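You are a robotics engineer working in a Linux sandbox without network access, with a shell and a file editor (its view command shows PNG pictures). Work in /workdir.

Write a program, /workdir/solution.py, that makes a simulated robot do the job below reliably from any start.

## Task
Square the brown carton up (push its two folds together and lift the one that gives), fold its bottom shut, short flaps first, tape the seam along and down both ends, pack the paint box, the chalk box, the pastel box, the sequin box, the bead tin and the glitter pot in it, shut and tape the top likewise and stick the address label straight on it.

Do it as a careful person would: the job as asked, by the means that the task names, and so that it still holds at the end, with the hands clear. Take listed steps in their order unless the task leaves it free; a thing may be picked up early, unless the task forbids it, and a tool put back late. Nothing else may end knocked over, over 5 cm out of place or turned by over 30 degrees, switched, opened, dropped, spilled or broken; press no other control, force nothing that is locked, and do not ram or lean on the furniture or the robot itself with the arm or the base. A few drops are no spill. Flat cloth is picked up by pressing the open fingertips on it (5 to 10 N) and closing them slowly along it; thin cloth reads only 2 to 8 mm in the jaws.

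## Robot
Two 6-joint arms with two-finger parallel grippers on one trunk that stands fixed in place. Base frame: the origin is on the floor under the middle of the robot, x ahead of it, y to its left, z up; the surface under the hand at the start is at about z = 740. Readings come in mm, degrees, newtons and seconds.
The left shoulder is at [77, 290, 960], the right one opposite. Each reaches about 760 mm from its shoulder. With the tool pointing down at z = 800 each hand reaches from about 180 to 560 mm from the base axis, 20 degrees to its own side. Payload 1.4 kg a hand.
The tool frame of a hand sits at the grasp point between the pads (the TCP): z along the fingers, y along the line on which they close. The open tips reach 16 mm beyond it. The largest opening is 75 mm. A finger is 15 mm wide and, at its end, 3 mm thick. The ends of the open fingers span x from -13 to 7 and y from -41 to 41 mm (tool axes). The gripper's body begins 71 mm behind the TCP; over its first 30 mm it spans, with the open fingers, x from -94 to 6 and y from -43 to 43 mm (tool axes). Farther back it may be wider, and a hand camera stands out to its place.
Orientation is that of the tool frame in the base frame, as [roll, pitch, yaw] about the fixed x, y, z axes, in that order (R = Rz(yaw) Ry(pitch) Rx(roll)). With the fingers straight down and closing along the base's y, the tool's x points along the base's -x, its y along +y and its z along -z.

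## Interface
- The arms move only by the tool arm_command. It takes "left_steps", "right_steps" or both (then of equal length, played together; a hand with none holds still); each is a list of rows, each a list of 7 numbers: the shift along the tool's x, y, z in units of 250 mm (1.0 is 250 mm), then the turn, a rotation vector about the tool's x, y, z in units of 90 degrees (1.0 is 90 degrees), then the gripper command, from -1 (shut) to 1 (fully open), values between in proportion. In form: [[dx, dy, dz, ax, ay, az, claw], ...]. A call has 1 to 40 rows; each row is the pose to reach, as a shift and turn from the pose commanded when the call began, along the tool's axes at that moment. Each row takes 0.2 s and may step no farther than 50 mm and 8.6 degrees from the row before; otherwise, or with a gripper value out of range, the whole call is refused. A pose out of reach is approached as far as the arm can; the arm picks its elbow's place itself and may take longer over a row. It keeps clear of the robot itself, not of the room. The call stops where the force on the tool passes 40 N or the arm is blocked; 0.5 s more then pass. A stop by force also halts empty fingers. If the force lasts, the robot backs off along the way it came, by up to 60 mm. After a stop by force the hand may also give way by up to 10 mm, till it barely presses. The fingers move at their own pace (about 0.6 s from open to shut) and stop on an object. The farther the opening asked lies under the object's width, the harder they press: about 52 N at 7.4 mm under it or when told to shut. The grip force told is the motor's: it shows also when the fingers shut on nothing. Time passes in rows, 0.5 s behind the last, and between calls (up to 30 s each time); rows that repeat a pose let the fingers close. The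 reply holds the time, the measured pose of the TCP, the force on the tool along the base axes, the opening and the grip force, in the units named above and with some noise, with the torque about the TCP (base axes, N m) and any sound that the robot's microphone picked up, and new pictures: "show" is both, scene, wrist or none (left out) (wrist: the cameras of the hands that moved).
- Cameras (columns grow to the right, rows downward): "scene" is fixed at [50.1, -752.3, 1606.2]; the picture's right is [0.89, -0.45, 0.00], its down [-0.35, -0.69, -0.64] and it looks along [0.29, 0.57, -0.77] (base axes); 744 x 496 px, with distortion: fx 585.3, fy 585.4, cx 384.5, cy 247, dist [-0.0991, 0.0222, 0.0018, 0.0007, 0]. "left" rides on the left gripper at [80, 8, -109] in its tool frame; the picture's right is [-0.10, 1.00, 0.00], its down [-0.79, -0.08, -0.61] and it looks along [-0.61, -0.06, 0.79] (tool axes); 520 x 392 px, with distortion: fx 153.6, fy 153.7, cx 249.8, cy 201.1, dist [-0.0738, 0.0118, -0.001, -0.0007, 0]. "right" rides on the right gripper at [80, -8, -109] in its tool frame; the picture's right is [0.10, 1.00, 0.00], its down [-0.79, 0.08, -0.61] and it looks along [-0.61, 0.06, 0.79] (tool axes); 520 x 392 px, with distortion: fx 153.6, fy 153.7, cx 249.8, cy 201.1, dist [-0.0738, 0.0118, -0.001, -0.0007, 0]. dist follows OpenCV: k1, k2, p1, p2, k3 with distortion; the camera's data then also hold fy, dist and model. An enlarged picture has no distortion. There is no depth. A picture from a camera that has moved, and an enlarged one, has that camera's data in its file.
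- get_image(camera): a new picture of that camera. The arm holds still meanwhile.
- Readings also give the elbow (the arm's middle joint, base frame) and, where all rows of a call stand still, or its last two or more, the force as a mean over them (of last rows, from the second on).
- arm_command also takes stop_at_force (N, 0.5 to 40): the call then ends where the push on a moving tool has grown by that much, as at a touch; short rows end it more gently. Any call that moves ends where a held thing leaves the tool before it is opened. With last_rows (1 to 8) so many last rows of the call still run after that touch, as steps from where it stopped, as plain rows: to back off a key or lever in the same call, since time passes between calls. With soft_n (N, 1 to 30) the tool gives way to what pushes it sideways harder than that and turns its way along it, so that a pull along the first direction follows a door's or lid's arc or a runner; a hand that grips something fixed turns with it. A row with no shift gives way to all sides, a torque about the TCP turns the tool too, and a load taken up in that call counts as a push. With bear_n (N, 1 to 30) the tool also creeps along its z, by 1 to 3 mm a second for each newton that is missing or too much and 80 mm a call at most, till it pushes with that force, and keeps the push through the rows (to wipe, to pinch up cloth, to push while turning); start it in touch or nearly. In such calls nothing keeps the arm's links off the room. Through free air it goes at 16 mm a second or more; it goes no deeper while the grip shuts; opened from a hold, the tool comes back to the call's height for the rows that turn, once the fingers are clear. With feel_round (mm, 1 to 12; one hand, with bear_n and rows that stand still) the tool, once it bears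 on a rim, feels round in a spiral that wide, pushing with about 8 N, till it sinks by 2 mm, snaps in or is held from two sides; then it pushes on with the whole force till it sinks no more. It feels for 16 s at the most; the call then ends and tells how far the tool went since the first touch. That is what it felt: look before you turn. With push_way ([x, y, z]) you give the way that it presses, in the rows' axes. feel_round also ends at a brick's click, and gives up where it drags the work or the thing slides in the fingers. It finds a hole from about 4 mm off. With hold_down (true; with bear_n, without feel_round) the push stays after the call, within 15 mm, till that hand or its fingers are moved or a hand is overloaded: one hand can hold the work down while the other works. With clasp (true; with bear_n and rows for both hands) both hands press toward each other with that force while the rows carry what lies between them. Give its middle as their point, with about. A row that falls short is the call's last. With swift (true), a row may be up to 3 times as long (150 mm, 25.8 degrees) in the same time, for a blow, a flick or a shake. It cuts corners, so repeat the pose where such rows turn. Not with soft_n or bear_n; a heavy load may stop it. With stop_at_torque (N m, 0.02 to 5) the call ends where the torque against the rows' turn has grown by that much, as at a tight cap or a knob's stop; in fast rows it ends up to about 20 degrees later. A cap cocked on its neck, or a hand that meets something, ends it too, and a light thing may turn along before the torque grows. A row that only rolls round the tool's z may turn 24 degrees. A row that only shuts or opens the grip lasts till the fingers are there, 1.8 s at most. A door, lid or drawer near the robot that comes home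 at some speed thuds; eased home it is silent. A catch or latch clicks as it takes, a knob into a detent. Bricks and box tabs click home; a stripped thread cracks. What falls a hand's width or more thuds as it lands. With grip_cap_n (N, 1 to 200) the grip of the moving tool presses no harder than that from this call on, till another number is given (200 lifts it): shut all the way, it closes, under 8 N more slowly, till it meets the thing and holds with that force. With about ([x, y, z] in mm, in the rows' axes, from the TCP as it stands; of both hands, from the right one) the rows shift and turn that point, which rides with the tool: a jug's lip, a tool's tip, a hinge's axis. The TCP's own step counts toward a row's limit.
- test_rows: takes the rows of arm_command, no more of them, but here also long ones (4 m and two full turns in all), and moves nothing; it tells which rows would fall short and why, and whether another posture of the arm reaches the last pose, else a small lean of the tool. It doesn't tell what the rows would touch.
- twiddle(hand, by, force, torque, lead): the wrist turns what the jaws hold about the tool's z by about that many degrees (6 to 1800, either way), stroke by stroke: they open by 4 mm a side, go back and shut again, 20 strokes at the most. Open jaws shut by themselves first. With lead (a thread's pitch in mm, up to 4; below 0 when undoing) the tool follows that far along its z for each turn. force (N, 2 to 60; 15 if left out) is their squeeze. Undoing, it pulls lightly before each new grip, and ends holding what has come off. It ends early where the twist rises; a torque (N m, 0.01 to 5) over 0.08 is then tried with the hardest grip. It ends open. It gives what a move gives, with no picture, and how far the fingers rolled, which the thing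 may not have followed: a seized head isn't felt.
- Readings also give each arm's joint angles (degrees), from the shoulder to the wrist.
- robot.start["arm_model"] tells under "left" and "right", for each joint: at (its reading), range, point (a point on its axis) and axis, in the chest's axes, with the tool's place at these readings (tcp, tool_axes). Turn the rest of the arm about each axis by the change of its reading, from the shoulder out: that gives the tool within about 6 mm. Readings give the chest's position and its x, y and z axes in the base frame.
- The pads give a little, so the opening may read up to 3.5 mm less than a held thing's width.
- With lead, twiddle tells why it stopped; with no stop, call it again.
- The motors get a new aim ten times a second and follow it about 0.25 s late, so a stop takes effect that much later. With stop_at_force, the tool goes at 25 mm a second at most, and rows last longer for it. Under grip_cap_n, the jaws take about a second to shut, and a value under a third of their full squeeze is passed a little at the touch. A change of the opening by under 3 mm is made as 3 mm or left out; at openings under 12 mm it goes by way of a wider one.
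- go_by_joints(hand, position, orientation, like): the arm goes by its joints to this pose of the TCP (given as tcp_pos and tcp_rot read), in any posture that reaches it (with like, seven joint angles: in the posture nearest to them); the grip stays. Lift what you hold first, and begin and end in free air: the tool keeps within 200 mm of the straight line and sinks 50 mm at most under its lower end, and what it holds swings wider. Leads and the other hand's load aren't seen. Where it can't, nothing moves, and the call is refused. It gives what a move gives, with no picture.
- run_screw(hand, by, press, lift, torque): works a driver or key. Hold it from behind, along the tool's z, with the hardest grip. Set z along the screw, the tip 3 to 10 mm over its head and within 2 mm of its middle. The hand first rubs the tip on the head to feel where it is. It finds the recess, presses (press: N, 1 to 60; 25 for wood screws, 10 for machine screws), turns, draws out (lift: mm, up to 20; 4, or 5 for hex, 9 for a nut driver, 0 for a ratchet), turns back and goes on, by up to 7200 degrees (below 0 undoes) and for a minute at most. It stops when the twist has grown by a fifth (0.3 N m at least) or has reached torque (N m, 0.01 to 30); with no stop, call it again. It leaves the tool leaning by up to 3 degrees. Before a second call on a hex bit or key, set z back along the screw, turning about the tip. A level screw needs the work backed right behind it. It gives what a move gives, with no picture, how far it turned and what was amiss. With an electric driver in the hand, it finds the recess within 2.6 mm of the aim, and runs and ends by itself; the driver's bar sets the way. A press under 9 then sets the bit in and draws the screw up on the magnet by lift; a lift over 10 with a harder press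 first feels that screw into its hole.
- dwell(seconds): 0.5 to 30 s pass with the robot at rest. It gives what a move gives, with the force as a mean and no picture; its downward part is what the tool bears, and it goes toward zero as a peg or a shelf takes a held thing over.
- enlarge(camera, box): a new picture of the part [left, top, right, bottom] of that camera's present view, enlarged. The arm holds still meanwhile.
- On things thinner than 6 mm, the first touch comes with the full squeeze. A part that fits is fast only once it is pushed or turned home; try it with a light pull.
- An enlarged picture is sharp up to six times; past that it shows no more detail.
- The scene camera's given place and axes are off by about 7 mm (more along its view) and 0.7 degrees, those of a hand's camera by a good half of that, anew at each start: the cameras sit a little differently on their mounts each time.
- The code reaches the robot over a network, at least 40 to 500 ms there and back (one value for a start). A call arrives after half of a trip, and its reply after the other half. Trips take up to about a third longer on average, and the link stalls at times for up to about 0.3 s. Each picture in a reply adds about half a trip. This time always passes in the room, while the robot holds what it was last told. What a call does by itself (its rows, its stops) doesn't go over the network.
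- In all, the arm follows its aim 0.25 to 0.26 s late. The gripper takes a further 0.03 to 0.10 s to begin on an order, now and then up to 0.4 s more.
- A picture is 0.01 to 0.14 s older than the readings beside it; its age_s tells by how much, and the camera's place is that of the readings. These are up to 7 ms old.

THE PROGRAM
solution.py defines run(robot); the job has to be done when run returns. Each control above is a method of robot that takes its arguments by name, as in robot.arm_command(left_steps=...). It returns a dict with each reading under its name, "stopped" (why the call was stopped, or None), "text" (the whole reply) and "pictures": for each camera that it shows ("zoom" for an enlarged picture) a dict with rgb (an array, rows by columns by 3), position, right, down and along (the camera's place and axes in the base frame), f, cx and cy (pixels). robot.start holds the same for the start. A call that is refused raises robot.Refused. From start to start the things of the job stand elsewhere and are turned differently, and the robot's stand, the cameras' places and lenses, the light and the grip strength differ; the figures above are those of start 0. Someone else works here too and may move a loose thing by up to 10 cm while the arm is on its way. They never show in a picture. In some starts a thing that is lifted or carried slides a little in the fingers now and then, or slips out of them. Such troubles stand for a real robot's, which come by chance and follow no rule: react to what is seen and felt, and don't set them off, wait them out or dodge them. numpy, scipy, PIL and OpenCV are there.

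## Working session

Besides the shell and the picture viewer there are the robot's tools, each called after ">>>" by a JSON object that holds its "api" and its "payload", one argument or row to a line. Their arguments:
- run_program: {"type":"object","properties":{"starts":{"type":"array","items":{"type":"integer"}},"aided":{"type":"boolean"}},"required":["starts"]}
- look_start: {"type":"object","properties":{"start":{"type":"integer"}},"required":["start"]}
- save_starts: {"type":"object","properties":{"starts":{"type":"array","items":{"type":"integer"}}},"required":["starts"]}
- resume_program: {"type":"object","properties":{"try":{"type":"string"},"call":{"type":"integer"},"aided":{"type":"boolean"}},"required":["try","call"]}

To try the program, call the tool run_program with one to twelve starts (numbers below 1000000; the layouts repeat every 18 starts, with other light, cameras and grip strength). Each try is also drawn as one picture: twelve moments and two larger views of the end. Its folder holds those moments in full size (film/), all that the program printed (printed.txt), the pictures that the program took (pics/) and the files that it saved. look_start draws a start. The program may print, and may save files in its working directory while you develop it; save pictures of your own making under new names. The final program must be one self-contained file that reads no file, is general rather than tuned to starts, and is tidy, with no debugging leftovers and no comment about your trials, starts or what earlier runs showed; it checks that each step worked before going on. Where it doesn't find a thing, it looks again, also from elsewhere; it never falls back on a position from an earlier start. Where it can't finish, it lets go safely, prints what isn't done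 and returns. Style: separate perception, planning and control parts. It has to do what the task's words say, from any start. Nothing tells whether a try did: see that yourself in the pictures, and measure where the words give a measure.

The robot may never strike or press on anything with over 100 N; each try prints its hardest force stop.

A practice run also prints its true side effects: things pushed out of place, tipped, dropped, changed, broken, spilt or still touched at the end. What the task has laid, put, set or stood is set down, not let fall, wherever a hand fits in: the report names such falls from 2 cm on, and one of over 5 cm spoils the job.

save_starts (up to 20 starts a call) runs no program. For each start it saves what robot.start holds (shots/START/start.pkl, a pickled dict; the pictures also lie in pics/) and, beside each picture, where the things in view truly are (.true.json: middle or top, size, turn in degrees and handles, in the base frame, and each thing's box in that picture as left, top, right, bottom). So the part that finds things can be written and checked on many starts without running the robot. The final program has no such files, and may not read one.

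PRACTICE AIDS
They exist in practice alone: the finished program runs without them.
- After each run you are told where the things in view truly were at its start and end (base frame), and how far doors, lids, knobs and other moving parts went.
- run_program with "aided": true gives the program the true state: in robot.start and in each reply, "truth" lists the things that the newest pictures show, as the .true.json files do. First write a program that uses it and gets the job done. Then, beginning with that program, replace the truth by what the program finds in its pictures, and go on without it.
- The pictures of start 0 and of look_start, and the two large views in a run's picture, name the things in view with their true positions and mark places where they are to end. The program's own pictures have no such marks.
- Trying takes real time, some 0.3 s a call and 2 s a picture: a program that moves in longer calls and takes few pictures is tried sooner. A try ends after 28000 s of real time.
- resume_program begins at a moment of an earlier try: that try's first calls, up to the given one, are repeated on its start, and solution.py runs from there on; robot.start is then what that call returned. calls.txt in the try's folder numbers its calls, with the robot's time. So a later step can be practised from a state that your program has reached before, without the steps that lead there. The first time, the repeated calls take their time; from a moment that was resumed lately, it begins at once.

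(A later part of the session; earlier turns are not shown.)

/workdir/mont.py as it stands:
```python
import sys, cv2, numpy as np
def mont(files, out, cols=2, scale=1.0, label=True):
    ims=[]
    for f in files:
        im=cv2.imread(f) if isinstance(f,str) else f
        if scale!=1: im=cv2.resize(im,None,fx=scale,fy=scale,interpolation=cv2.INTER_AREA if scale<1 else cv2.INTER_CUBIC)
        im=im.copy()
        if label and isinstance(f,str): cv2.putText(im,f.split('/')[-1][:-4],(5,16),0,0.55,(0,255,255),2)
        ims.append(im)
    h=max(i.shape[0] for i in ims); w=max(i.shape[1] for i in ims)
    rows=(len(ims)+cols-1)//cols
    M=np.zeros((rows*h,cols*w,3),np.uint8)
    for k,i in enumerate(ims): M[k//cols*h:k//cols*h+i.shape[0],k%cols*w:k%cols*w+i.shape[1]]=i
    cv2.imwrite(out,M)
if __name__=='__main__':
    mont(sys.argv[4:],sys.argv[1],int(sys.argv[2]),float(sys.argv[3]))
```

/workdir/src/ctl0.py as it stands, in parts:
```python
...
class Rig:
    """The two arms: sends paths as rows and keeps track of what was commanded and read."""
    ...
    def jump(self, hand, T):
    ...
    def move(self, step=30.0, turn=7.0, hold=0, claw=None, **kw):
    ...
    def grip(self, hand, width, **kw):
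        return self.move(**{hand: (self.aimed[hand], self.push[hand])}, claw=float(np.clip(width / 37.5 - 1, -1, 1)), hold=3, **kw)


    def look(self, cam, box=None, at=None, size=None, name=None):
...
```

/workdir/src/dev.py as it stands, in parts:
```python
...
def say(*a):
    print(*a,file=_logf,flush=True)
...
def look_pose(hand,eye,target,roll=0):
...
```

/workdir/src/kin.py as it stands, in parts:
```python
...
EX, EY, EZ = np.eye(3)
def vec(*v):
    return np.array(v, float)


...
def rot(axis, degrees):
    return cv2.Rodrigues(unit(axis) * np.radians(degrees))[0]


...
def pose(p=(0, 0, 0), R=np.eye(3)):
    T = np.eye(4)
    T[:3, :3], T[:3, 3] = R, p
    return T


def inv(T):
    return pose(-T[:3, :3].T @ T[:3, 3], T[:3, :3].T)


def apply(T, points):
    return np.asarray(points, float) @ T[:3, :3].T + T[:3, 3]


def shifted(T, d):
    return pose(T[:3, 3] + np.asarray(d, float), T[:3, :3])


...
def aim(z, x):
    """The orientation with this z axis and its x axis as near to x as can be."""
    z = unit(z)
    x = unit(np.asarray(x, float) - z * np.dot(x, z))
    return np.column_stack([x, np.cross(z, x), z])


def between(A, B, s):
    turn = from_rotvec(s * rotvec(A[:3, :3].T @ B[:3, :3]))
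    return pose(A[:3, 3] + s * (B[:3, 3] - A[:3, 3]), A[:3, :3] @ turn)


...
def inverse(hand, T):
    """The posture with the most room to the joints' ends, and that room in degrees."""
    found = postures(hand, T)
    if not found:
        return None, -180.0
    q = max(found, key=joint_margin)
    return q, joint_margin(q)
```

```bash
cd /workdir; cat src/ctl0.py src/dev.py exp/cal4.py; cat b show build.sh dry.py tools.py
```

```text
# ------------------------------------------------------------------- control
LINK_MASSES = [(1, (0, 0, 132), 1.47), (2, (122, 0, 50), 0.98), (3, (50, 0, 10), 0.47), (4, (10, 0, 0), 0.4), (5, (70, 0, 0), 0.7)]


def gravity_torques(hand, q):
    frames, s = link_frames(hand, q), SIDE[hand]
    axes = [-s * EZ, EY, EY, EY, s * EZ, -s * EX]
    torques = np.zeros(6)
    for link, centre, mass in LINK_MASSES:
        p = apply(frames[link], centre)
        for j in range(link + 1):
            a, r = frames[j][:3, :3] @ axes[j], p - frames[j][:3, 3]
            torques[j] += 9.81e-3 * mass * (a[1] * r[0] - a[0] * r[1])
    return torques


STIFFNESS = vec(80, 80, 80, 10, 10, 10)


def jacobian(hand, q):
    """Row j: the tool's motion (m, rad) for a radian of joint j."""
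    frames, s = link_frames(hand, q), SIDE[hand]
    axes = np.array([f[:3, :3] @ a for f, a in zip(frames, [-s * EZ, EY, EY, EY, s * EZ, -s * EX])])
    arms = np.array([frames[-1][:3, 3] - f[:3, 3] for f in frames[:6]]) / 1000
    return np.hstack([np.cross(axes, arms), axes])


class ArmModel:
    def __init__(self, hand):
        self.hand, self.offset, self.mount = hand, np.zeros(6), np.eye(4)

    def error(self, q):
        t = gravity_torques(self.hand, q)
        return self.offset + vec(0, 0.02, 0.04, 0.05, 0, 0) * t + vec(0, 0.1, 0.1, 0.15, 0.36, 0) * np.tanh(t / 0.1)

    def to_true(self, T):
        q, _ = inverse(self.hand, T)
        return T if q is None else forward(self.hand, q + self.error(q))

    def to_reading(self, T):
        q, m = inverse(self.hand, T)
        if q is None: raise ValueError('out of reach %s' % T[:3, 3])
        return forward(self.hand, q - self.error(q))


class Rig:
    """The two arms: sends paths as rows and keeps track of what was commanded and read."""

    def __init__(self, robot):
        self.robot = robot; self.raw = {}
        self.read, self.q, self.force, self.opening, self.aimed = {}, {}, {}, {}, {}
        self.model = {h: ArmModel(h) for h in SIDE}
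        dev_calibration(self)
        self.take(robot.start)
        self.aimed, self.cmd, self.push = dict(self.read), dict(self.raw), {h: np.zeros(6) for h in SIDE}
        self.claw = {h: float(np.clip(self.opening[h] / 37.5 - 1, -1, 1)) for h in SIDE}

    def take(self, reply):
        self.reply = reply
        for h in SIDE:
            if h + '_tcp_pos' in reply:
                R = Rotation.from_euler('xyz', reply[h + '_tcp_rot'], degrees=True).as_matrix()
                self.raw[h] = pose(reply[h + '_tcp_pos'], R); self.read[h] = self.model[h].to_true(self.raw[h])
                self.q[h] = np.delete(reply[h + '_joint angles'], 2)
                self.force[h] = np.array(reply.get(h + '_mean force', reply[h + '_wrist_force']))
                self.opening[h] = reply[h + '_opening']
        return reply

    def command_for(self, hand, T, push):
        q, m = inverse(hand, T)
        if q is None: raise ValueError('out of reach %s' % T[:3, 3])
        if m < 1: say('   !! margin', hand, m, q)
        return forward(hand, q - self.model[hand].error(q) + np.degrees(jacobian(hand, q) @ push / STIFFNESS))

    def jump(self, hand, T):
        C = self.command_for(hand, T, np.zeros(6))
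        rpy = Rotation.from_matrix(C[:3, :3]).as_euler('xyz', degrees=True)
        self.take(self.robot.go_by_joints(hand=hand, position=C[:3, 3].tolist(), orientation=rpy.tolist()))
        self.aimed[hand], self.cmd[hand], self.push[hand] = T, C, np.zeros(6)
        if self.reply['stopped']: self.aimed[hand], self.cmd[hand] = self.read[hand], self.raw[hand]; say('JUMP STOP', self.reply['stopped'])
        say('jump', hand, self.reply['stopped'], self.read[hand][:3, 3] - T[:3, 3])
        return self.reply

    def move(self, step=30.0, turn=7.0, hold=0, claw=None, **kw):
        paths = {h: kw.pop(h) for h in SIDE if h in kw}
        def norm(w):
            T, f = w if isinstance(w, tuple) else (w, np.zeros(6))
            f = np.asarray(f, float)
            return T, (f if len(f) == 6 else np.r_[f, np.cross(T[:3, 2] * 0.014, f)])
        paths = {h: [(self.aimed[h], self.push[h])] + [norm(w) for w in (p if isinstance(p, list) else [p])] for h, p in paths.items()}
        if claw is not None:
            for h in paths:
                self.claw[h] = claw.get(h, self.claw[h]) if isinstance(claw, dict) else claw
        rows = {h: [] for h in paths}
        for k in range(1, len(next(iter(paths.values())))):
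            gaps = [gap(p[k - 1][0], p[k][0]) for p in paths.values()] + [gap(self.cmd[h] if k == 1 else self.command_for(h, *p[k - 1]), self.command_for(h, *p[k])) for h, p in paths.items()]
            n = int(max(max(d / step, a / turn) for d, a in gaps) + 0.999) or 1
            for h, p in paths.items():
                rows[h] += [(between(p[k - 1][0], p[k][0], i / n), p[k - 1][1] + (p[k][1] - p[k - 1][1]) * i / n) for i in range(1, n + 1)]
        for h in rows:
            rows[h] += rows[h][-1:] * hold
        total = len(next(iter(rows.values())))
        for first in range(0, total, 40):
            steps, cmds = {}, {}
            for h in rows:
                cmds[h] = [self.command_for(h, *w) for w in rows[h][first:first + 40]]
                local = [inv(self.cmd[h]) @ C for C in cmds[h]]
                steps[h + '_steps'] = [[*(D[:3, 3] / 250), *(rotvec(D[:3, :3]) / 90), self.claw[h]] for D in local]
            self.take(self.robot.arm_command(**steps, **kw))
            for h in rows:
                if self.reply['stopped']:
                    self.aimed[h], self.cmd[h], self.push[h] = self.read[h], self.raw[h], np.zeros(6)
                else:
                    (self.aimed[h], self.push[h]), self.cmd[h] = rows[h][first:first + 40][-1], cmds[h][-1]
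            if self.reply['stopped']:
                break
        extra = [l for l in self.reply['text'].split('\n') if not l.startswith(('stops so far', 't:', 'left_', 'right_', 'chest', 'left joints', 'right joints'))]
        for h in rows:
            G = rows[h][-1][0]
            say('move', len(self.robot.log) - 1, h[0], self.read[h][:3, 3].round(), 'err', (self.read[h][:3, 3] - G[:3, 3]).round(), '%.0fd' % gap(self.read[h], G)[1], 'F', self.force[h], 'o', self.opening[h], extra or '')
        return self.reply

    def grip(self, hand, width, **kw):
        return self.move(**{hand: (self.aimed[hand], self.push[hand])}, claw=float(np.clip(width / 37.5 - 1, -1, 1)), hold=3, **kw)


    def look(self, cam, box=None, at=None, size=None, name=None):
        if at is not None:
            p = self.robot.start['pictures'][cam] if cam == 'scene' and 'scene' in self.robot.start['pictures'] else None
            if cam == 'scene':
                p = SCENE; T = pose(p['position'], aim(p['along'], p['right']))
            else:
                s = SIDE[cam]; p = dict(f=153.6, cx=250, cy=201); T = self.read[cam] @ pose((80, 8 * s, -109), aim(vec(-0.61, -0.06 * s, 0.79), vec(-0.1 * s, 1, 0)))
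            c = apply(inv(T), at); u = c[:2] / c[2] * p['f'] + (p['cx'], p['cy']); r = size / 2 / c[2] * p['f']
            W, H = (744, 496) if cam == 'scene' else (520, 392)
            box = [max(0, u[0] - r), max(0, u[1] - r * H / W), min(W, u[0] + r), min(H, u[1] + r * H / W)]
        if box is None: box = [0, 0, 744, 496] if cam == 'scene' else [0, 0, 520, 392]
        r = self.robot.enlarge(camera=cam, box=[int(b) for b in box]); v = View(r['pictures']['zoom'])
        if cam != 'scene': v.T = self.read[cam] @ inv(self.raw[cam]) @ v.T @ self.model[cam].mount
        self.n = getattr(self, 'n', 0) + 1
        name = 'v%02d_%s' % (self.n, name or cam)
        cv2.imwrite(name + '.png', v.rgb[:, :, ::-1]); pickle.dump((v.T, v.K, dict(self.read)), open(name + '.pkl', 'wb'))
        return v
import pickle, traceback
np.set_printoptions(precision=1,suppress=True,linewidth=170)
_logf=open('dev.txt','w')
def say(*a):
    print(*a,file=_logf,flush=True)
class Rec:
    """dev only: records all calls."""
    def __init__(self, robot):
        self.robot=robot; self.start=robot.start; self.Refused=robot.Refused; self.log=[('start',{},self.strip(robot.start))]; self.notes=[]
    def strip(self,r):
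        d={k:v for k,v in r.items() if k not in('pictures',)}
        d['pictures']={c:{k:v for k,v in p.items() if k!='rgb'} for c,p in (r.get('pictures') or {}).items()}
        return d
    def __getattr__(self,name):
        f=getattr(self.robot,name)
        def g(**kw):
            r=f(**kw); self.log.append((name,kw,self.strip(r))); return r
        return g
    def save(self):
        pickle.dump(self.log,open('log.pkl','wb'))
def run(robot):
    robot=Rec(robot)
    try: experiment(robot)
    except Exception: say(traceback.format_exc()); print('EXC',traceback.format_exc()[-400:])
    finally: robot.save()
def look_pose(hand,eye,target,roll=0):
    s=SIDE[hand]
    along=unit(np.array(target,float)-eye)
    best=None
    for r in range(-180,180,15):
        Rc=aim(along,rot(along,r)@np.cross(along,vec(0.01,0,1)))
        Ct=aim(vec(-0.61,-0.06*s,0.79),vec(-0.1*s,1,0))
        T=pose(eye,Rc)@inv(pose((80,8*s,-109),Ct))
        q,m=inverse(hand,T)
        sc=min(m,15)-abs(wrap(r-roll))*0.05
        if best is None or sc>best[0]: best=(sc,T,m)
    return best[1],best[2]
SCENE=dict(position=[-28.8,-765.7,1527.5],right=[0.6766,-0.7364,0],along=[0.5484,0.5038,-0.6674],f=627.3,cx=384.5,cy=247)
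def dev_calibration(rig):
    rig.model['left'].offset=vec(0.19,0.0,0.1,1.5,-0.03,0.36); rig.model['left'].mount=pose((0,1.8,2),from_rotvec((0.25,0,-0.03)))
    rig.model['right'].offset=vec(-0.44,-0.45,1.1,0.5,-0.65,-1.4); rig.model['right'].mount=pose((0.6,-2.7,-3.6),from_rotvec((0.2,-0.33,-0.3)))
DOWN=aim(-EZ,-EX)
def truth(rig,name=None):
    t={k['name']:k for k in rig.robot.get_image(camera='scene')['truth']}
    return t if name is None else t.get(name)
def tell(rig,cam='scene'):
    t={k['name']:k for k in rig.robot.get_image(camera=cam)['truth']}
    ab=lambda n:''.join(w[0] for w in n.split()[2:4]) or 'C'
    say('   TRUTH',' '.join('%s:%s'%(ab(n), round(k['now']) if 'now' in k else (k.get('centre'),k['yaw'],k.get('tilt'))) for n,k in sorted(t.items()) if ('carton' in n or 'gun' in n) and 'inside' not in n))
    return t
#!/bin/bash
cd /workdir; ./build.sh src/kin.py src/cam0.py src/ctl0.py src/dev.py exp/cal4.py "$@"; python3 dry.py; date
#!/bin/bash
cd /workdir; d=$(ls -d runs/* | tail -1); rm -f tmp/a.png; date; grep -v '^jump' $d/dev.txt | sed "s/; the commanded pose now lies on the row's line, as far along as the tool got//; s/the force on the tool changed by as much as was asked/touch/" | cut -c1-${W:-260}; python3 mont.py tmp/a.png ${1:-3} ${2:-0.7} $(ls $d/v*.png)
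#!/bin/bash
cat "$@" > /workdir/solution.py
python3 -m py_compile /workdir/solution.py
import sys, os, pickle, numpy as np, glob, json
os.makedirs('/workdir/tmp/dry',exist_ok=True); src=open('/workdir/solution.py').read(); os.chdir('/workdir/tmp/dry')
G={}; exec(compile(src,'solution.py','exec'),G); globals().update({k:G[k] for k in 'pose inverse Rotation from_rotvec'.split()})
class Fake:
    class Refused(Exception): pass
    def __init__(s,n=4):
        s.start=pickle.load(open(f'/workdir/shots/{n}/start.pkl','rb')); s.T={}; s.o={'left':75,'right':75}
        for h in s.o: s.T[h]=pose(s.start[h+'_tcp_pos'],Rotation.from_euler('xyz',s.start[h+'_tcp_rot'],degrees=True).as_matrix())
        s.truth=json.load(open(f'/workdir/shots/{n}/pics/000_scene.true.json'))['things']
    def r(s):
        d=dict(stopped=None,text='',t=0,truth=s.truth,pictures=dict(s.start['pictures'],zoom=s.start['pictures']['left']))
        for h,T in s.T.items():
            q=inverse(h,T)[0]
            d.update({h+'_tcp_pos':T[:3,3],h+'_tcp_rot':Rotation.from_matrix(T[:3,:3]).as_euler('xyz',degrees=True),h+'_joint angles':np.insert(q if q is not None else np.zeros(6),2,0),h+'_wrist_force':[0,0,0],h+'_opening':s.o[h],h+'_grasp_force':0,h+'_ft_torque':[0,0,0]})
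        return d
    def arm_command(s,**k):
        for h in s.T:
            if h+'_steps' in k:
                w=k[h+'_steps'][-1]; s.T[h]=s.T[h]@pose(np.array(w[:3])*250,from_rotvec(np.array(w[3:6])*90)); s.o[h]=37.5*(w[6]+1)
        return s.r()
    def go_by_joints(s,hand,position,orientation,**k):
        s.T[hand]=pose(position,Rotation.from_euler('xyz',orientation,degrees=True).as_matrix())
        m=inverse(hand,s.T[hand])[1]
        if m<1: print('jump margin',hand,position,m)
        return s.r()
    def __getattr__(s,n): return lambda **k:s.r()
G['run'](Fake(int(sys.argv[1]) if len(sys.argv)>1 else 4))
os.system('grep -A1 "!!" dev.txt | cut -c1-100')
import json, glob, pickle, sys
exec(open('/workdir/src/kin.py').read())
exec(open('/workdir/src/cam0.py').read())
from mont import mont
np.set_printoptions(precision=2,suppress=True,linewidth=170)
def pic(f):
    f=f[:-4] if f.endswith('.png') else f
    p=json.load(open(f+'.json')); p['rgb']=cv2.imread(f+'.png')[:,:,::-1].copy(); return p
def view(f): return View(pic(f))
def save(n,rgb): cv2.imwrite(n,rgb[:,:,::-1] if rgb.ndim==3 else rgb)
def last(): return sorted(glob.glob('/workdir/runs/*'))[-1]
def tcp(r,h): return pose(r[h+'_tcp_pos'],Rotation.from_euler('xyz',r[h+'_tcp_rot'],degrees=True).as_matrix())
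def dview(f):
    f=f[:-4] if f.endswith('.png') else f
    T,K,read=pickle.load(open(f+'.pkl','rb'))[:3]
    v=View(dict(rgb=cv2.imread(f+'.png')[:,:,::-1].copy(),f=K[0,0],cx=K[0,2],cy=K[1,2]),T); v.read=read; return v
def grid(im,lo,step,every=20):
    im=np.ascontiguousarray(im)
    for a in (0,1):
        n=im.shape[1-a]
        for v in range(int(np.ceil(lo[a]/every))*every,int(lo[a]+n*step),every):
            k=int((v-lo[a])/step); o=im.copy()
            cv2.line(o,(k,0) if a==0 else (0,k),(k,im.shape[0]) if a==0 else (im.shape[1],k),(255,255,0) if v else (255,0,0),1)
            im=cv2.addWeighted(im,.7,o,.3,0)
            cv2.putText(im,str(v),(k+1,10) if a==0 else (0,k-1),0,0.33,(0,255,255),1)
    return im
```

```bash
cd /workdir; cat exp/e4.py exp/e5.py; ls runs; ls runs/009_start4; python3 -c "
import json
d=json.load(open('shots/4/pics/000_scene.true.json'))
for t in d['things']: print(t)
"
```

```text
def experiment(robot):
    rig=Rig(robot)
    C=pose((441,-61,740),rot(EZ,-110+90))   # x: tube axis to the top flaps, y: to the left
    a,u=C[:3,0],C[:3,1]
    def hand(h,y,z,tilt,x=0):
        s=SIDE[h]; R=aim(-EZ*np.cos(np.radians(tilt))-s*u*np.sin(np.radians(tilt))+a*(0.45 if s>0 else 0.1),-a)
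        return pose(apply(C,(x,y,z))-R[:,2]*16,R)
    tip=lambda h:apply(inv(C)@rig.read[h],(0,0,16))
    rig.jump('left',hand('left',150,120,35)); rig.jump('right',hand('right',-315,120,35))
    rig.move(left=hand('left',140,20,35),right=hand('right',-310,25,35),claw=-1)
    rig.move(left=(hand('left',135,0,35),-EZ*3),right=(hand('right',-305,0,35),-EZ*2),step=8,hold=1)
    rig.move(left=(hand('left',124,0,35),-EZ*3-u*3),right=(hand('right',-294,3,35),u*3),step=5,hold=1)
    say(tip('left'),tip('right'))
    yl=tip('left')[1]; yr=tip('right')[1]
    rig.move(left=(hand('left',yl,0,35),-EZ*3-u*6),right=(hand('right',yr+2,40,35),u*6+EZ*1),step=8,hold=1)
    tell(rig)
    for F in [15,20,25,30,34,37]:
        d=unit(u*410-EZ*38)
        rig.move(left=(hand('left',yl,0,35),-EZ*3-d*F),right=(hand('right',yr+2,40,35),d*F+EZ*1),step=8,hold=2)
        say(F,tip('left'),tip('right')); t=tell(rig)
        if t['brown carton back wall']['now']<174 or rig.reply['stopped']: break
    rig.look('scene',at=apply(C,(0,-80,60)),size=700); rig.look('left'); rig.look('right')
    for th in [20,30,45,60,75,90,105,115]:
        t=np.radians(th); r=168; F=min(F,F*0.2/np.sin(t)+2)
        p=vec(0,-120-r*np.cos(t),r*np.sin(t)); d=C[:3,:3]@unit(vec(0,120,0)-p)
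        rig.move(left=(hand('left',yl,0,35),-EZ*3-u*F),right=(hand('right',p[1]+yl-124-2,p[2]-5,35+th*0.2),d*F),step=8,hold=2)
        tell(rig)
        if th in(45,115): rig.look('scene',at=apply(C,(0,-80,60)),size=700)
    rig.move(right=shifted(rig.aimed['right'],-u*90+EZ*30),left=rig.aimed['left'],step=10)
    tell(rig)
    rig.move(right=shifted(rig.aimed['right'],-u*90+EZ*30),left=shifted(rig.aimed['left'],u*30+EZ*100),step=10)
    tell(rig);rig.look('scene',at=apply(C,(0,-80,60)),size=700)
def experiment(robot):
    rig=Rig(robot)
    C=pose((398,-90,740),rot(EZ,-105+90))   # x: tube axis to the top flaps, y: to the left
    a,u=C[:3,0],C[:3,1]
    def hand(h,y,z,tilt,x=0):
        s=SIDE[h]; R=aim(-EZ*np.cos(np.radians(tilt))-s*u*np.sin(np.radians(tilt))+a*(0.45 if s>0 else 0.1),-a)
        return pose(apply(C,(x,y,z))-R[:,2]*16,R)
    def wall(th,r=155,off=4):
        t=np.radians(th); return hand('right',-120-r*np.cos(t)-off*np.sin(t),r*np.sin(t)-off*np.cos(t),np.interp(th,[50,90,130,170],[65,55,35,10]))
    for top in [140,152,165]:
        rig.move(left=hand('left',140,40,55),right=shifted(wall(45),(0,0,40)))
        rig.move(left=hand('left',124,4,55),right=wall(45),step=10)
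        rig.move(right=[wall(t) for t in range(50,126,5)],step=10); tell(rig)
        rig.move(left=hand('left',200,10,55),right=wall(130),step=10);rig.move(left=hand('left',330,130,30))
        rig.move(right=[wall(t) for t in range(130,top+1,2)],step=10,hold=3); tell(rig)
        if top==152: rig.look('scene',at=apply(C,(0,0,60)),size=700)
        rig.move(right=[wall(t) for t in range(top,44,-5)],step=10); t=tell(rig)
        robot.dwell(seconds=10); t=tell(rig)
        c=t.get('brown carton')
        if c: C=pose((*c['centre'][:2],740),rot(EZ,c['yaw']+90)); a,u=C[:3,0],C[:3,1]
    rig.move(right=shifted(rig.aimed['right'],(0,-50,100)))
    robot.dwell(seconds=30); tell(rig);rig.look('scene',at=apply(C,(0,0,60)),size=700)
002_start4
003_start4
004_start4
005_start4
006_start4
007_start4
008_start4
009_start4
calls.txt
dev.txt
film
film.png
log.pkl
pics
printed.txt
solution.py
v01_scene.pkl
v01_scene.png
v02_scene.pkl
v02_scene.png
{'name': 'brown carton', 'centre': [441.0, -61.0, 742.0], 'size': [240.0, 101.0, 4.0], 'yaw': -110.0, 'tilt': 0, 'foot_top_z': [740.0, 743.0]}
{'name': 'paint box', 'centre': [465.0, 187.0, 754.0], 'size': [90.0, 45.0, 28.0], 'yaw': 158.0, 'tilt': 0, 'foot_top_z': [740.0, 768.0], 'box': [183, 177, 227, 210]}
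{'name': 'brown carton inside', 'top': [400.0, -45.0, 828.0], 'size': [228.0, 158.0], 'yaw': -110.0}
{'name': 'chalk box', 'centre': [345.0, 187.0, 751.0], 'size': [85.0, 52.0, 22.0], 'yaw': -102.0, 'tilt': 0, 'foot_top_z': [740.0, 762.0], 'box': [148, 201, 180, 242]}
{'name': 'pastel box', 'centre': [447.0, 299.0, 750.0], 'size': [75.0, 48.0, 20.0], 'yaw': -51.0, 'tilt': 0, 'foot_top_z': [740.0, 760.0], 'box': [153, 166, 191, 187]}
{'name': 'sequin box', 'centre': [589.0, 113.0, 752.0], 'size': [60.0, 45.0, 24.0], 'yaw': 129.0, 'tilt': 0, 'foot_top_z': [740.0, 764.0], 'box': [261, 169, 295, 193]}
{'name': 'bead tin', 'centre': [569.0, 216.0, 752.0], 'size': [52.0, 52.0, 24.0], 'yaw': -116.0, 'tilt': 0, 'foot_top_z': [740.0, 764.0]}
{'name': 'glitter pot', 'centre': [677.0, 190.0, 756.0], 'size': [42.0, 42.0, 32.0], 'yaw': 167.0, 'tilt': 0, 'foot_top_z': [740.0, 772.0], 'box': [277, 137, 296, 159]}
{'name': 'address label', 'centre': [681.0, -525.0, 815.0], 'size': [76.0, 114.0, 0.0], 'yaw': -95.0, 'tilt': 0, 'foot_top_z': [814.0, 816.0], 'box': [539, 258, 620, 319]}
{'name': 'wooden gift tray', 'centre': [350.0, 480.0, 755.0], 'size': [237.0, 313.0, 30.0], 'yaw': -90.0, 'tilt': 0, 'foot_top_z': [740.0, 770.0], 'box': [-2, 143, 179, 223]}
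{'name': 'round tape measure', 'centre': [394.0, 658.0, 752.0], 'size': [45.0, 45.0, 24.0], 'yaw': 90.0, 'tilt': 0, 'foot_top_z': [740.0, 764.0]}
{'name': 'brown carton back bottom flap', 'centre': [294.0, -187.0, 752.0], 'handles': [[248.0, -211.0, 752.0]], 'moves': 'turns', 'axis': [-0.35, -0.94, 0.0], 'pivot': [334.0, -202.0, 752.0], 'now': 0.0, 'shut_open': [90.0, 0.0], 'box': [212, 283, 310, 407]}
{'name': 'ribbon roll', 'centre': [220.0, 658.0, 753.0], 'size': [52.0, 52.0, 26.0], 'yaw': 90.0, 'tilt': 0, 'foot_top_z': [740.0, 766.0], 'box': [-6, 146, 16, 168]}
{'name': 'needle case', 'centre': [451.0, 658.0, 763.0], 'size': [14.0, 14.0, 46.0], 'yaw': 90.0, 'tilt': 0, 'foot_top_z': [740.0, 786.0]}
{'name': 'brown carton right bottom flap', 'centre': [285.0, -221.0, 745.0], 'handles': [[262.0, -183.0, 744.0]], 'moves': 'turns', 'axis': [0.35, 0.94, -0.03], 'pivot': [326.0, -236.0, 745.0], 'now': -0.0, 'shut_open': [90.0, 0.0], 'box': [257, 385, 310, 408]}
{'name': 'brown carton back wall', 'centre': [382.0, -220.0, 752.0], 'moves': 'turns', 'axis': [-0.94, 0.35, 0.0], 'pivot': [340.0, -332.0, 750.0], 'now': 178.0, 'shut_open': [90.0, 0.0], 'box': [259, 263, 373, 386]}
```

>>> {"api": "look_start", "payload": {
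  "start": 4
}}

```text
t: 0.0
left_tcp_pos: [315.5, 537.4, 956.5]
left_tcp_rot: [178.8, 0.0, -179.9]
left_wrist_force: [-0.4, -1.1, -0.7]
left_ft_torque: [0.02, 0.0, 0.04]
left_opening: 74.9
left_grasp_force: 0.1
left_joint angles: [-38.0, 23.9, 0.0, 80.9, 74.5, 91.0, -37.9]
left_elbow: [160.1, 378.1, 1200.8]
right_tcp_pos: [312.4, -117.8, 996.0]
right_tcp_rot: [179.5, 0.1, -179.9]
right_wrist_force: [-1.1, -0.2, -0.1]
right_ft_torque: [0.02, -0.01, 0.01]
right_opening: 74.9
right_grasp_force: 0.1
right_joint angles: [31.5, 16.5, 0.0, 82.0, 81.1, 89.7, 31.3]
right_elbow: [141.1, -250.1, 1213.0]
chest position: [0.2, 0.1, 960.2]
chest axes: [[1.0, 0.0, 0.0], [0.0, 1.0, 0.0], [0.0, 0.0, 1.0]]
pictures: runs/010_start4/pics/000_scene.png, runs/010_start4/pics/000_right.png, runs/010_start4/pics/000_left.png
```

View /workdir/runs/010_start4/pics/000_scene.png

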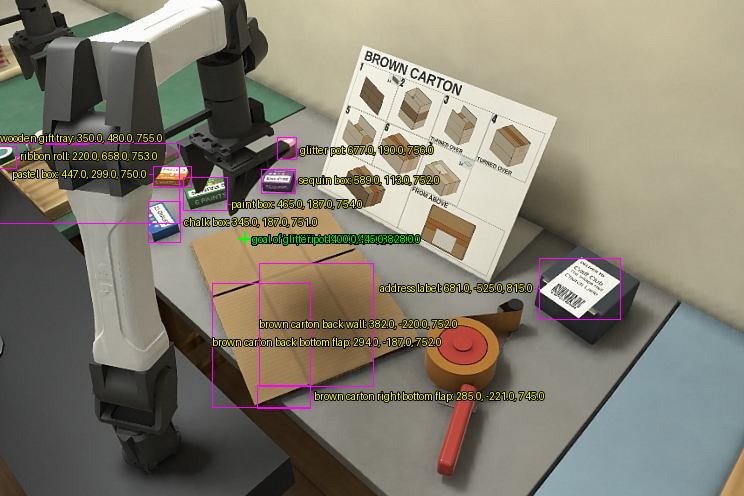

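View /workdir/runs/009_start4/v02_scene.png

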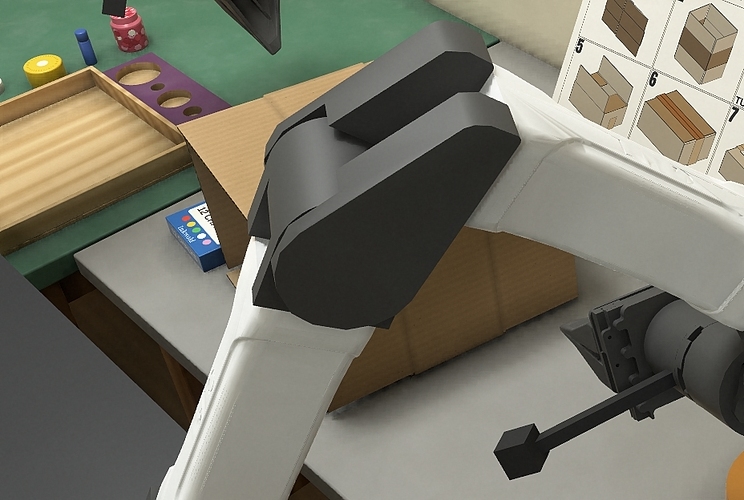

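```bash
cd /workdir; cat runs/009_start4/calls.txt | cut -c1-120 | tail -50; cat runs/009_start4/printed.txt | cut -c1-250| tail; grep TRUTH runs/009_start4/dev.txt
```

```text
33 38.4 s get_image
34 40.4 s arm_command
35 40.5 s get_image
36 40.7 s enlarge
37 43.5 s arm_command
38 43.6 s get_image
39 46.6 s arm_command
40 47.9 s arm_command
41 49.6 s arm_command
42 56.7 s arm_command
43 56.8 s get_image
44 59.2 s arm_command
45 61.0 s arm_command
46 63.5 s arm_command
47 63.6 s get_image
48 72.3 s arm_command
49 72.4 s get_image
50 83.1 s dwell
51 83.2 s get_image
52 85.3 s arm_command
53 87.0 s arm_command
54 94.2 s arm_command
55 94.3 s get_image
56 96.7 s arm_command
57 98.5 s arm_command
58 102.2 s arm_command
59 102.3 s get_image
60 102.5 s enlarge
61 111.5 s arm_command
62 112.7 s arm_command
63 112.8 s get_image
64 123.5 s dwell
65 123.6 s get_image
66 125.7 s arm_command
67 127.3 s arm_command
68 134.6 s arm_command
69 134.7 s get_image
70 137.1 s arm_command
71 138.9 s arm_command
72 143.9 s arm_command
73 144.0 s get_image
74 153.0 s arm_command
75 155.4 s arm_command
76 155.6 s get_image
77 166.2 s dwell
78 166.4 s get_image
79 167.9 s arm_command
80 198.5 s dwell
81 198.6 s get_image
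82 198.8 s enlarge
   TRUTH C:([398.0, -93.0, 744.0], -105.0, 1) bt:0 bw:55 lb:0 lt:1 lw:125 rb:0 rt:0 rw:125
   TRUTH C:([403.0, -77.0, 742.0], -105.0, 0) bt:0 bw:45 fb:1 ft:1 lw:135 rb:0 rt:0 rw:135
   TRUTH C:([403.0, -77.0, 742.0], -105.0, 0) lb:0 lt:1 lw:87 rb:0 rt:0 rw:87 g:([446.0, -473.0, 769.0], 23.0, 0)
   TRUTH C:([403.0, -77.0, 742.0], -105.0, 0) lb:0 lt:1 lw:87 rb:0 rt:0 rw:87 g:([446.0, -473.0, 769.0], 23.0, 0)
   TRUTH C:([403.0, -84.0, 744.0], -104.0, 1) bt:0 bw:53 lb:0 lt:1 lw:127 rb:0 rt:0 rw:127
   TRUTH C:([423.0, -36.0, 742.0], -103.0, 0) bt:0 bw:45 fb:1 ft:1 lw:135 rb:0 rt:0 rw:135
   TRUTH C:([422.0, -36.0, 742.0], -104.0, 0) bw:88 lb:0 lt:1 lw:92 rb:0 rt:0 rw:92 g:([446.0, -473.0, 769.0], 23.0, 0)
   TRUTH C:([422.0, -36.0, 742.0], -104.0, 0) bw:88 lb:0 lt:1 lw:92 rb:0 rt:0 rw:92 g:([446.0, -473.0, 769.0], 23.0, 0)
   TRUTH C:([422.0, -41.0, 743.0], -103.0, 1) bt:0 bw:53 lb:0 lt:1 lw:127 rb:0 rt:0 rw:127
   TRUTH C:([451.0, 22.0, 742.0], -101.0, 0) bw:45 ft:1 lb:2 lt:1 lw:135 rb:0 rt:0 rw:135
   TRUTH C:([449.0, 23.0, 742.0], -101.0, 0) bw:87 lb:1 lt:1 lw:93 rb:0 rt:0 rw:93 g:([446.0, -473.0, 769.0], 23.0, 0)
   TRUTH C:([449.0, 23.0, 742.0], -101.0, 0) bw:87 lb:1 lt:1 lw:93 rb:0 rt:0 rw:93 g:([446.0, -473.0, 769.0], 23.0, 0)
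   TRUTH C:([449.0, 23.0, 742.0], -101.0, 0) bw:87 lb:1 lt:1 lw:93 rb:0 rw:93 g:([446.0, -473.0, 769.0], 23.0, 0)
```

```bash
cd /workdir; cat > tmp/k1.py <<'E'
from tools import *
def grasp(beta,X=-192,Z=0):
    b=np.radians(beta); return pose((X,32.5,Z),aim(vec(np.sin(b),0,-np.cos(b)),vec(-np.cos(b),0,-np.sin(b))))
def gun(p,t,al):
    a=np.radians(al); X=-np.cos(a)*t-np.sin(a)*EZ; Z=np.cross(EZ,t)
    return pose(p,np.column_stack([X,np.cross(Z,X),Z]))
def worst(c,az,beta,ztop,a0=88,a1=55,a2=50):
    t=-rot(EZ,az)@EX; c=vec(*c,ztop); m=[]
    for s,z,al in [(-145,-55,a0),(-132,0,a0),(-120,12,(a0+a1)/2),(-60,12,a1),(120,12,a1),(132,-55,a2),(132,-55,a2+15)]:
        q,mm=inverse('right',gun(c+t*s+EZ*z,t,al)@grasp(beta)); m.append((mm,q))
    return m
for ztop in (933,850):
  for beta in (30,40,50):
    res=[]
    for x in (260,300,350,400,450):
      for y in (-200,-120,-40,40):
        for az in range(-30,91,10):
            m=worst((x,y),az,beta,ztop); res.append((round(min(k[0] for k in m)),x,y,az))
    res.sort(reverse=True); print(ztop,beta,res[:6], [max((r for r in res if r[1]==x and r[2]==-120)) for x in (260,300,350,400,450)])
for m in worst((350,-120),30,45,933): print(m)
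E
./py tmp/k1.py
```

```text
933 30 [(-3, 260, -40, 20), (-6, 350, -120, 0), (-13, 400, -120, -10), (-14, 400, -200, -20), (-14, 260, -200, -30), (-15, 260, 40, 20)] [(-35, 260, -120, 10), (-39, 300, -120, 10), (-6, 350, -120, 0), (-13, 400, -120, -10), (-23, 450, -120, -20)]
933 40 [(-12, 260, -200, -10), (-16, 350, -200, -10), (-19, 260, -200, -30), (-22, 260, -200, -20), (-25, 400, -200, -20), (-27, 300, -40, 10)] [(-32, 260, -120, -30), (-37, 300, -120, 10), (-42, 350, -120, -10), (-35, 400, -120, -20), (-36, 450, -120, -30)]
933 50 [(-11, 300, -200, -10), (-12, 260, -120, 10), (-18, 260, -200, -10), (-22, 260, -200, 0), (-22, 260, -200, -30), (-31, 260, -200, -20)] [(-12, 260, -120, 10), (-42, 300, -120, -30), (-57, 350, -120, -10), (-59, 400, -120, -30), (-180, 450, -120, 90)]
850 30 [(4, 400, -200, -10), (3, 300, -40, 20), (0, 400, -120, 0), (-1, 260, 40, 30), (-2, 260, -200, -30), (-3, 350, -40, 10)] [(-25, 260, -120, 30), (-21, 300, -120, 20), (-5, 350, -120, 10), (0, 400, -120, 0), (-7, 450, -120, -10)]
850 40 [(-1, 400, -200, -10), (-2, 300, -40, 20), (-2, 260, -200, -30), (-5, 350, -40, 10), (-5, 260, -40, 30), (-8, 350, -120, 10)] [(-19, 260, -120, 10), (-23, 300, -120, 20), (-8, 350, -120, 10), (-20, 400, -120, -10), (-24, 450, -120, -20)]
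850 50 [(-7, 300, -40, 20), (-7, 300, -200, -10), (-9, 350, -200, -10), (-9, 260, -200, -30), (-11, 400, -200, -10), (-12, 260, -200, -10)] [(-21, 260, -120, 10), (-17, 300, -120, 10), (-39, 350, -120, 0), (-29, 400, -120, -10), (-31, 450, -120, -20)]
(-180.0, None)
(-180.0, None)
(-180.0, None)
(np.float64(5.61118638832761), array([ 2.79,  6.11, 87.81, 82.39, 35.48, 49.81]))
(np.float64(-29.99749611098696), array([-27.43, -14.35, 109.45, 118.  ,  43.74,   3.22]))
(np.float64(-19.426895695436485), array([-38.23, -15.33, 129.93, 107.43,  46.81, -12.66]))
(np.float64(-13.848865247563708), array([-18.74, -11.92, 117.63, 101.85,  46.29,  19.53]))
```

```bash
cd /workdir; cat > tmp/k2.py <<'E'
from tools import *
exec(open('tmp/k1.py').read().split('def worst')[0].split('\n',1)[1])
for beta in (35,45):
  for az in (-20,0,20,40):
    t=-rot(EZ,az)@EX
    for s in (-60,60):
        print(beta,az,s,[round(inverse('right',gun(vec(400,-160,762)+t*s,t,al)@grasp(beta))[1]) for al in range(10,160,15)])
G=pose((446,-473,769),rot(EZ,23))@pose((141.5,-50.5,0))
for beta in (25,35,45): print(inverse('right',G@grasp(beta)),(G@grasp(beta))[:3,3])
E
./py tmp/k2.py; ls runs/*/v*.png | grep -i -E 'gun|right' | head -30
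```

```text
35 -20 -60 [-24, -41, 3, 5, 4, 5, 7, 10, -180, -180]
35 -20 60 [-10, -31, -16, -9, -8, -5, -1, 3, 8, -4]
35 0 -60 [-39, 5, 18, 31, 32, 32, 4, -180, -180, -180]
35 0 60 [-11, -85, -4, 14, 31, 33, 24, 5, -19, -180]
35 20 -60 [5, 12, 20, 26, 20, -3, -180, -180, -180, -180]
35 20 60 [25, 26, 26, 25, 19, 9, -5, -26, -180, -180]
35 40 -60 [-6, 3, 5, 0, -12, -180, -180, -180, -180, -180]
35 40 60 [-3, 0, 0, -2, -6, -14, -29, -180, -180, -180]
45 -20 -60 [-22, -38, 2, 4, 4, 6, 9, 1, -180, -180]
45 -20 60 [-28, -50, -15, -12, -8, -3, 1, 6, 8, -19]
45 0 -60 [-29, -3, 13, 30, 30, 30, 1, -180, -180, -180]
45 0 60 [-9, -52, -6, 13, 31, 30, 22, 2, -30, -180]
45 20 -60 [6, 17, 26, 34, 29, 4, -180, -180, -180, -180]
45 20 60 [28, 23, 26, 34, 27, 15, -1, -26, -180, -180]
45 40 -60 [7, 20, 24, 17, 2, -180, -180, -180, -180, -180]
45 40 60 [3, 7, 9, 9, 4, -6, -22, -180, -180, -180]
(array([-34.77,  36.44, 107.35,  22.24,  69.05, -55.18]), np.float64(62.8212253030674)) [ 406.55 -509.3   769.  ]
(array([-38.53,  34.57, 113.67,  13.3 ,  59.72, -56.5 ]), np.float64(57.71967822559231)) [ 406.55 -509.3   769.  ]
(array([-42.32,  34.34, 118.98,   4.01,  50.02, -56.98]), np.float64(48.019402315519486)) [ 406.55 -509.3   769.  ]
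runs/005_start4/v05_right.png
runs/005_start4/v06_right.png
runs/007_start4/v02_right.png
runs/008_start4/v03_right.png
```

```bash
cd /workdir; cat > exp/g0.py <<'E'
def grasp(beta,X=-192,Z=0):
    b=np.radians(beta); return pose((X,32.5,Z),aim(vec(np.sin(b),0,-np.cos(b)),vec(-np.cos(b),0,-np.sin(b))))
def gun(p,t,al):
    a=np.radians(al); X=-np.cos(a)*t-np.sin(a)*EZ; Z=np.cross(EZ,t)
    return pose(p,np.column_stack([X,np.cross(Z,X),Z]))
def tell2(rig,cam='scene',keys=('gun','tape')):
    t={k['name']:k for k in rig.robot.get_image(camera=cam)['truth']}
    for n,k in t.items():
        if any(w in n for w in keys): say('   T',{a:b for a,b in k.items() if a not in('box',)})
    return t
E
cat > exp/e6.py <<'E'
def experiment(robot):
    rig=Rig(robot)
    G=pose((446,-473,769),rot(EZ,23))@pose((141.5,-50.5,0)); H=grasp(40,-195,-2)
    back=pose((0,0,-90))
    rig.jump('right',shifted(G@H,(0,0,130)))
    rig.look('right',at=apply(G,(-140,50,0)),size=500)
    rig.move(right=shifted(G@H,(0,0,45)),claw=0.3)
    rig.move(right=G@H,step=10,hold=2)
    rig.grip('right',0); tell2(rig)
    rig.look('scene',at=apply(G,(-140,50,0)),size=500); rig.look('right')
    W=vec(0,0,4)
    rig.move(right=(shifted(G@H,(0,0,80)),W),step=10,hold=3); tell2(rig)
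    say('expected centre',apply(rig.read['right']@inv(H),(-141.5,50.5,0)))
    rig.look('scene',at=apply(G,(-140,50,80)),size=500); rig.look('right')
    robot.dwell(seconds=10); tell2(rig)
    t=-rot(EZ,15)@EX; c=vec(410,-160,762)
    P=gun(c-t*60+EZ*60,t,55)
    rig.move(right=[(between(rig.aimed['right'],P@H,0.5),W),(P@H,W)],step=20,turn=5,hold=2); tell2(rig)
    say('expected centre',apply(rig.read['right']@inv(H),(-141.5,50.5,0)))
    rig.look('scene',at=apply(P,(-140,50,0)),size=600); rig.look('right')
    L,m=look_pose('left',vec(420,130,900),apply(P,(-60,30,0))); say(m)
    rig.jump('left',L); rig.look('left',at=apply(P,(-60,30,0)),size=350)
E
./b exp/g0.py exp/e6.py
```

```text
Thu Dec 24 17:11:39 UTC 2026
```

>>> {"api": "run_program", "payload": {
  "starts": [4],
  "aided": true
}}

```text
start 4: the program ran to its end; ended at 31 s after 20 calls; force stops 0; side effects: order gun is still touched; picture: runs/011_start4/film.png
truly, at the start (base frame, mm): brown carton middle [441.0, -61.0, 742.0], turned -110.0 degrees; paint box middle [465.0, 187.0, 754.0], turned 158.0 degrees; brown carton inside top [400.0, -45.0, 828.0], turned -110.0 degrees; chalk box middle [345.0, 187.0, 751.0], turned -102.0 degrees; pastel box middle [447.0, 299.0, 750.0], turned -51.0 degrees; sequin box middle [589.0, 113.0, 752.0], turned 129.0 degrees; bead tin middle [569.0, 216.0, 752.0], turned -116.0 degrees; glitter pot middle [677.0, 190.0, 756.0], turned 167.0 degrees; address label middle [681.0, -525.0, 815.0], turned -95.0 degrees; wooden gift tray middle [350.0, 480.0, 755.0], turned -90.0 degrees; round tape measure middle [394.0, 658.0, 752.0], turned 90.0 degrees; brown carton back bottom flap middle [294.0, -187.0, 752.0], turned to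 0.0 degrees (shut 90.0, open 0.0); ribbon roll middle [220.0, 658.0, 753.0], turned 90.0 degrees; needle case middle [451.0, 658.0, 763.0], turned 90.0 degrees; brown carton right bottom flap middle [285.0, -221.0, 745.0], turned to -0.0 degrees (shut 90.0, open 0.0); brown carton back wall middle [382.0, -220.0, 752.0], turned to 178.0 degrees (shut 90.0, open 0.0)
truly, at the end (base frame, mm): brown carton middle [441.0, -61.0, 742.0], turned -110.0 degrees; paint box middle [465.0, 187.0, 754.0], turned 158.0 degrees; brown carton inside top [400.0, -45.0, 828.0], turned -110.0 degrees; chalk box middle [345.0, 187.0, 751.0], turned -102.0 degrees; pastel box middle [447.0, 299.0, 750.0], turned -51.0 degrees; sequin box middle [589.0, 113.0, 752.0], turned 129.0 degrees; bead tin middle [569.0, 216.0, 752.0], turned -116.0 degrees; address label middle [681.0, -525.0, 815.0], turned -95.0 degrees; red tape gun middle [427.0, -149.0, 973.0], turned 24.0 degrees; brown carton left wall middle [454.0, -28.0, 749.0], turned to 2.0 degrees (shut 90.0, open 0.0); brown carton left bottom flap middle [369.0, 4.0, 749.0], turned to 0.0 degrees (shut 90.0, open 0.0); brown carton left top flap middle [538.0, -59.0, 749.0], turned to 0.0 degrees (shut 90.0, open 0.0); brown carton front bottom flap middle [353.0, -28.0, 742.0], turned to 0.0 degrees (shut 90.0, open 0.0); brown carton front top flap middle [529.0, -93.0, 742.0], turned to 0.0 degrees (shut 90.0, open 0.0); brown carton back wall middle [382.0, -220.0, 752.0], turned to 178.0 degrees (shut 90.0, open 0.0); brown carton back bottom flap middle [294.0, -187.0, 752.0], turned to 0.0 degrees (shut 90.0, open 0.0)
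truly, parts that move: brown carton back bottom flap turns from 90 (shut) to 0 (open) degrees: 0 at the start, 0 to 0 on the way, 0 at the end; brown carton right bottom flap turns from 90 (shut) to 0 (open) degrees: -0 at the start, -0 to -0 on the way, -0 at the end; brown carton back wall turns from 90 (shut) to 0 (open) degrees: 178 at the start, 178 to 178 on the way, 178 at the end; brown carton right top flap turns from 90 (shut) to 0 (open) degrees: -0 at the start, -0 to -0 on the way, -0 at the end; brown carton right wall turns from 90 (shut) to 0 (open) degrees: 2 at the start, 2 to 2 on the way, 2 at the end; brown carton back top flap turns from 90 (shut) to 0 (open) degrees: 0 at the start, 0 to 0 on the way, 0 at the end; brown carton left wall turns from 90 (shut) to 0 (open) degrees: 2 at the start, 2 to 2 on the way, 2 at the end; brown carton left bottom flap turns from 90 (shut) to 0 (open) degrees: 0 at the start, 0 to 0 on the way, 0 at the end
```

```bash
cd /workdir; ./show 3 0.75
```

```text
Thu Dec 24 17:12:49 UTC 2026
move 3 r [ 404. -511.  815.] err [-0. -1.  3.] 0d F [ 0.1 -1.8  1.9] o 48.8 
move 4 r [ 403. -511.  768.] err [-0. -0.  1.] 0d F [-1.1  0.7  1.8] o 48.8 
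move 5 r [ 403. -511.  768.] err [-0. -0.  1.] 0d F [-0.2 -0.2  1.4] o 21.8 
   T {'name': 'red tape gun', 'centre': [447.0, -476.0, 769.0], 'size': [307.0, 125.0, 58.0], 'yaw': 24.0, 'tilt': 0, 'foot_top_z': [740.0, 798.0], 'handles': [[369.0, -530.0, 769.0]]}
   T {'name': 'round tape measure', 'centre': [394.0, 658.0, 752.0], 'size': [45.0, 45.0, 24.0], 'yaw': 90.0, 'tilt': 0, 'foot_top_z': [740.0, 764.0]}
move 9 r [ 400. -512.  840.] err [-4. -2. -7.] 2d F [ 0.1 -0.2 -5.8] o 21.8 
   T {'name': 'red tape gun', 'centre': [443.0, -479.0, 838.0], 'size': [307.0, 125.0, 58.0], 'yaw': 24.0, 'tilt': 2, 'foot_top_z': [804.0, 872.0], 'handles': [[364.0, -532.0, 841.0]]}
   T {'name': 'round tape measure', 'centre': [394.0, 658.0, 752.0], 'size': [45.0, 45.0, 24.0], 'yaw': 90.0, 'tilt': 0, 'foot_top_z': [740.0, 764.0]}
expected centre [ 442.4 -475.1  840.5]
   T {'name': 'red tape gun', 'centre': [443.0, -479.0, 839.0], 'size': [307.0, 125.0, 58.0], 'yaw': 24.0, 'tilt': 2, 'foot_top_z': [805.0, 873.0], 'handles': [[365.0, -532.0, 842.0]]}
   T {'name': 'round tape measure', 'centre': [394.0, 658.0, 752.0], 'size': [45.0, 45.0, 24.0], 'yaw': 90.0, 'tilt': 0, 'foot_top_z': [740.0, 764.0]}
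move 15 r [ 384. -165.  997.] err [-1. -1. -4.] 2d F [ 3.5 -2.  -3.8] o 21.8 
   T {'name': 'red tape gun', 'centre': [427.0, -149.0, 973.0], 'size': [307.0, 125.0, 58.0], 'yaw': 24.0, 'tilt': 94, 'foot_top_z': [809.0, 1137.0], 'handles': [[366.0, -174.0, 1041.0]]}
   T {'name': 'round tape measure', 'centre': [394.0, 658.0, 752.0], 'size': [45.0, 45.0, 24.0], 'yaw': 90.0, 'tilt': 0, 'foot_top_z': [740.0, 764.0]}
expected centre [ 427.1 -155.8  961.2]
18.06391227820359
```

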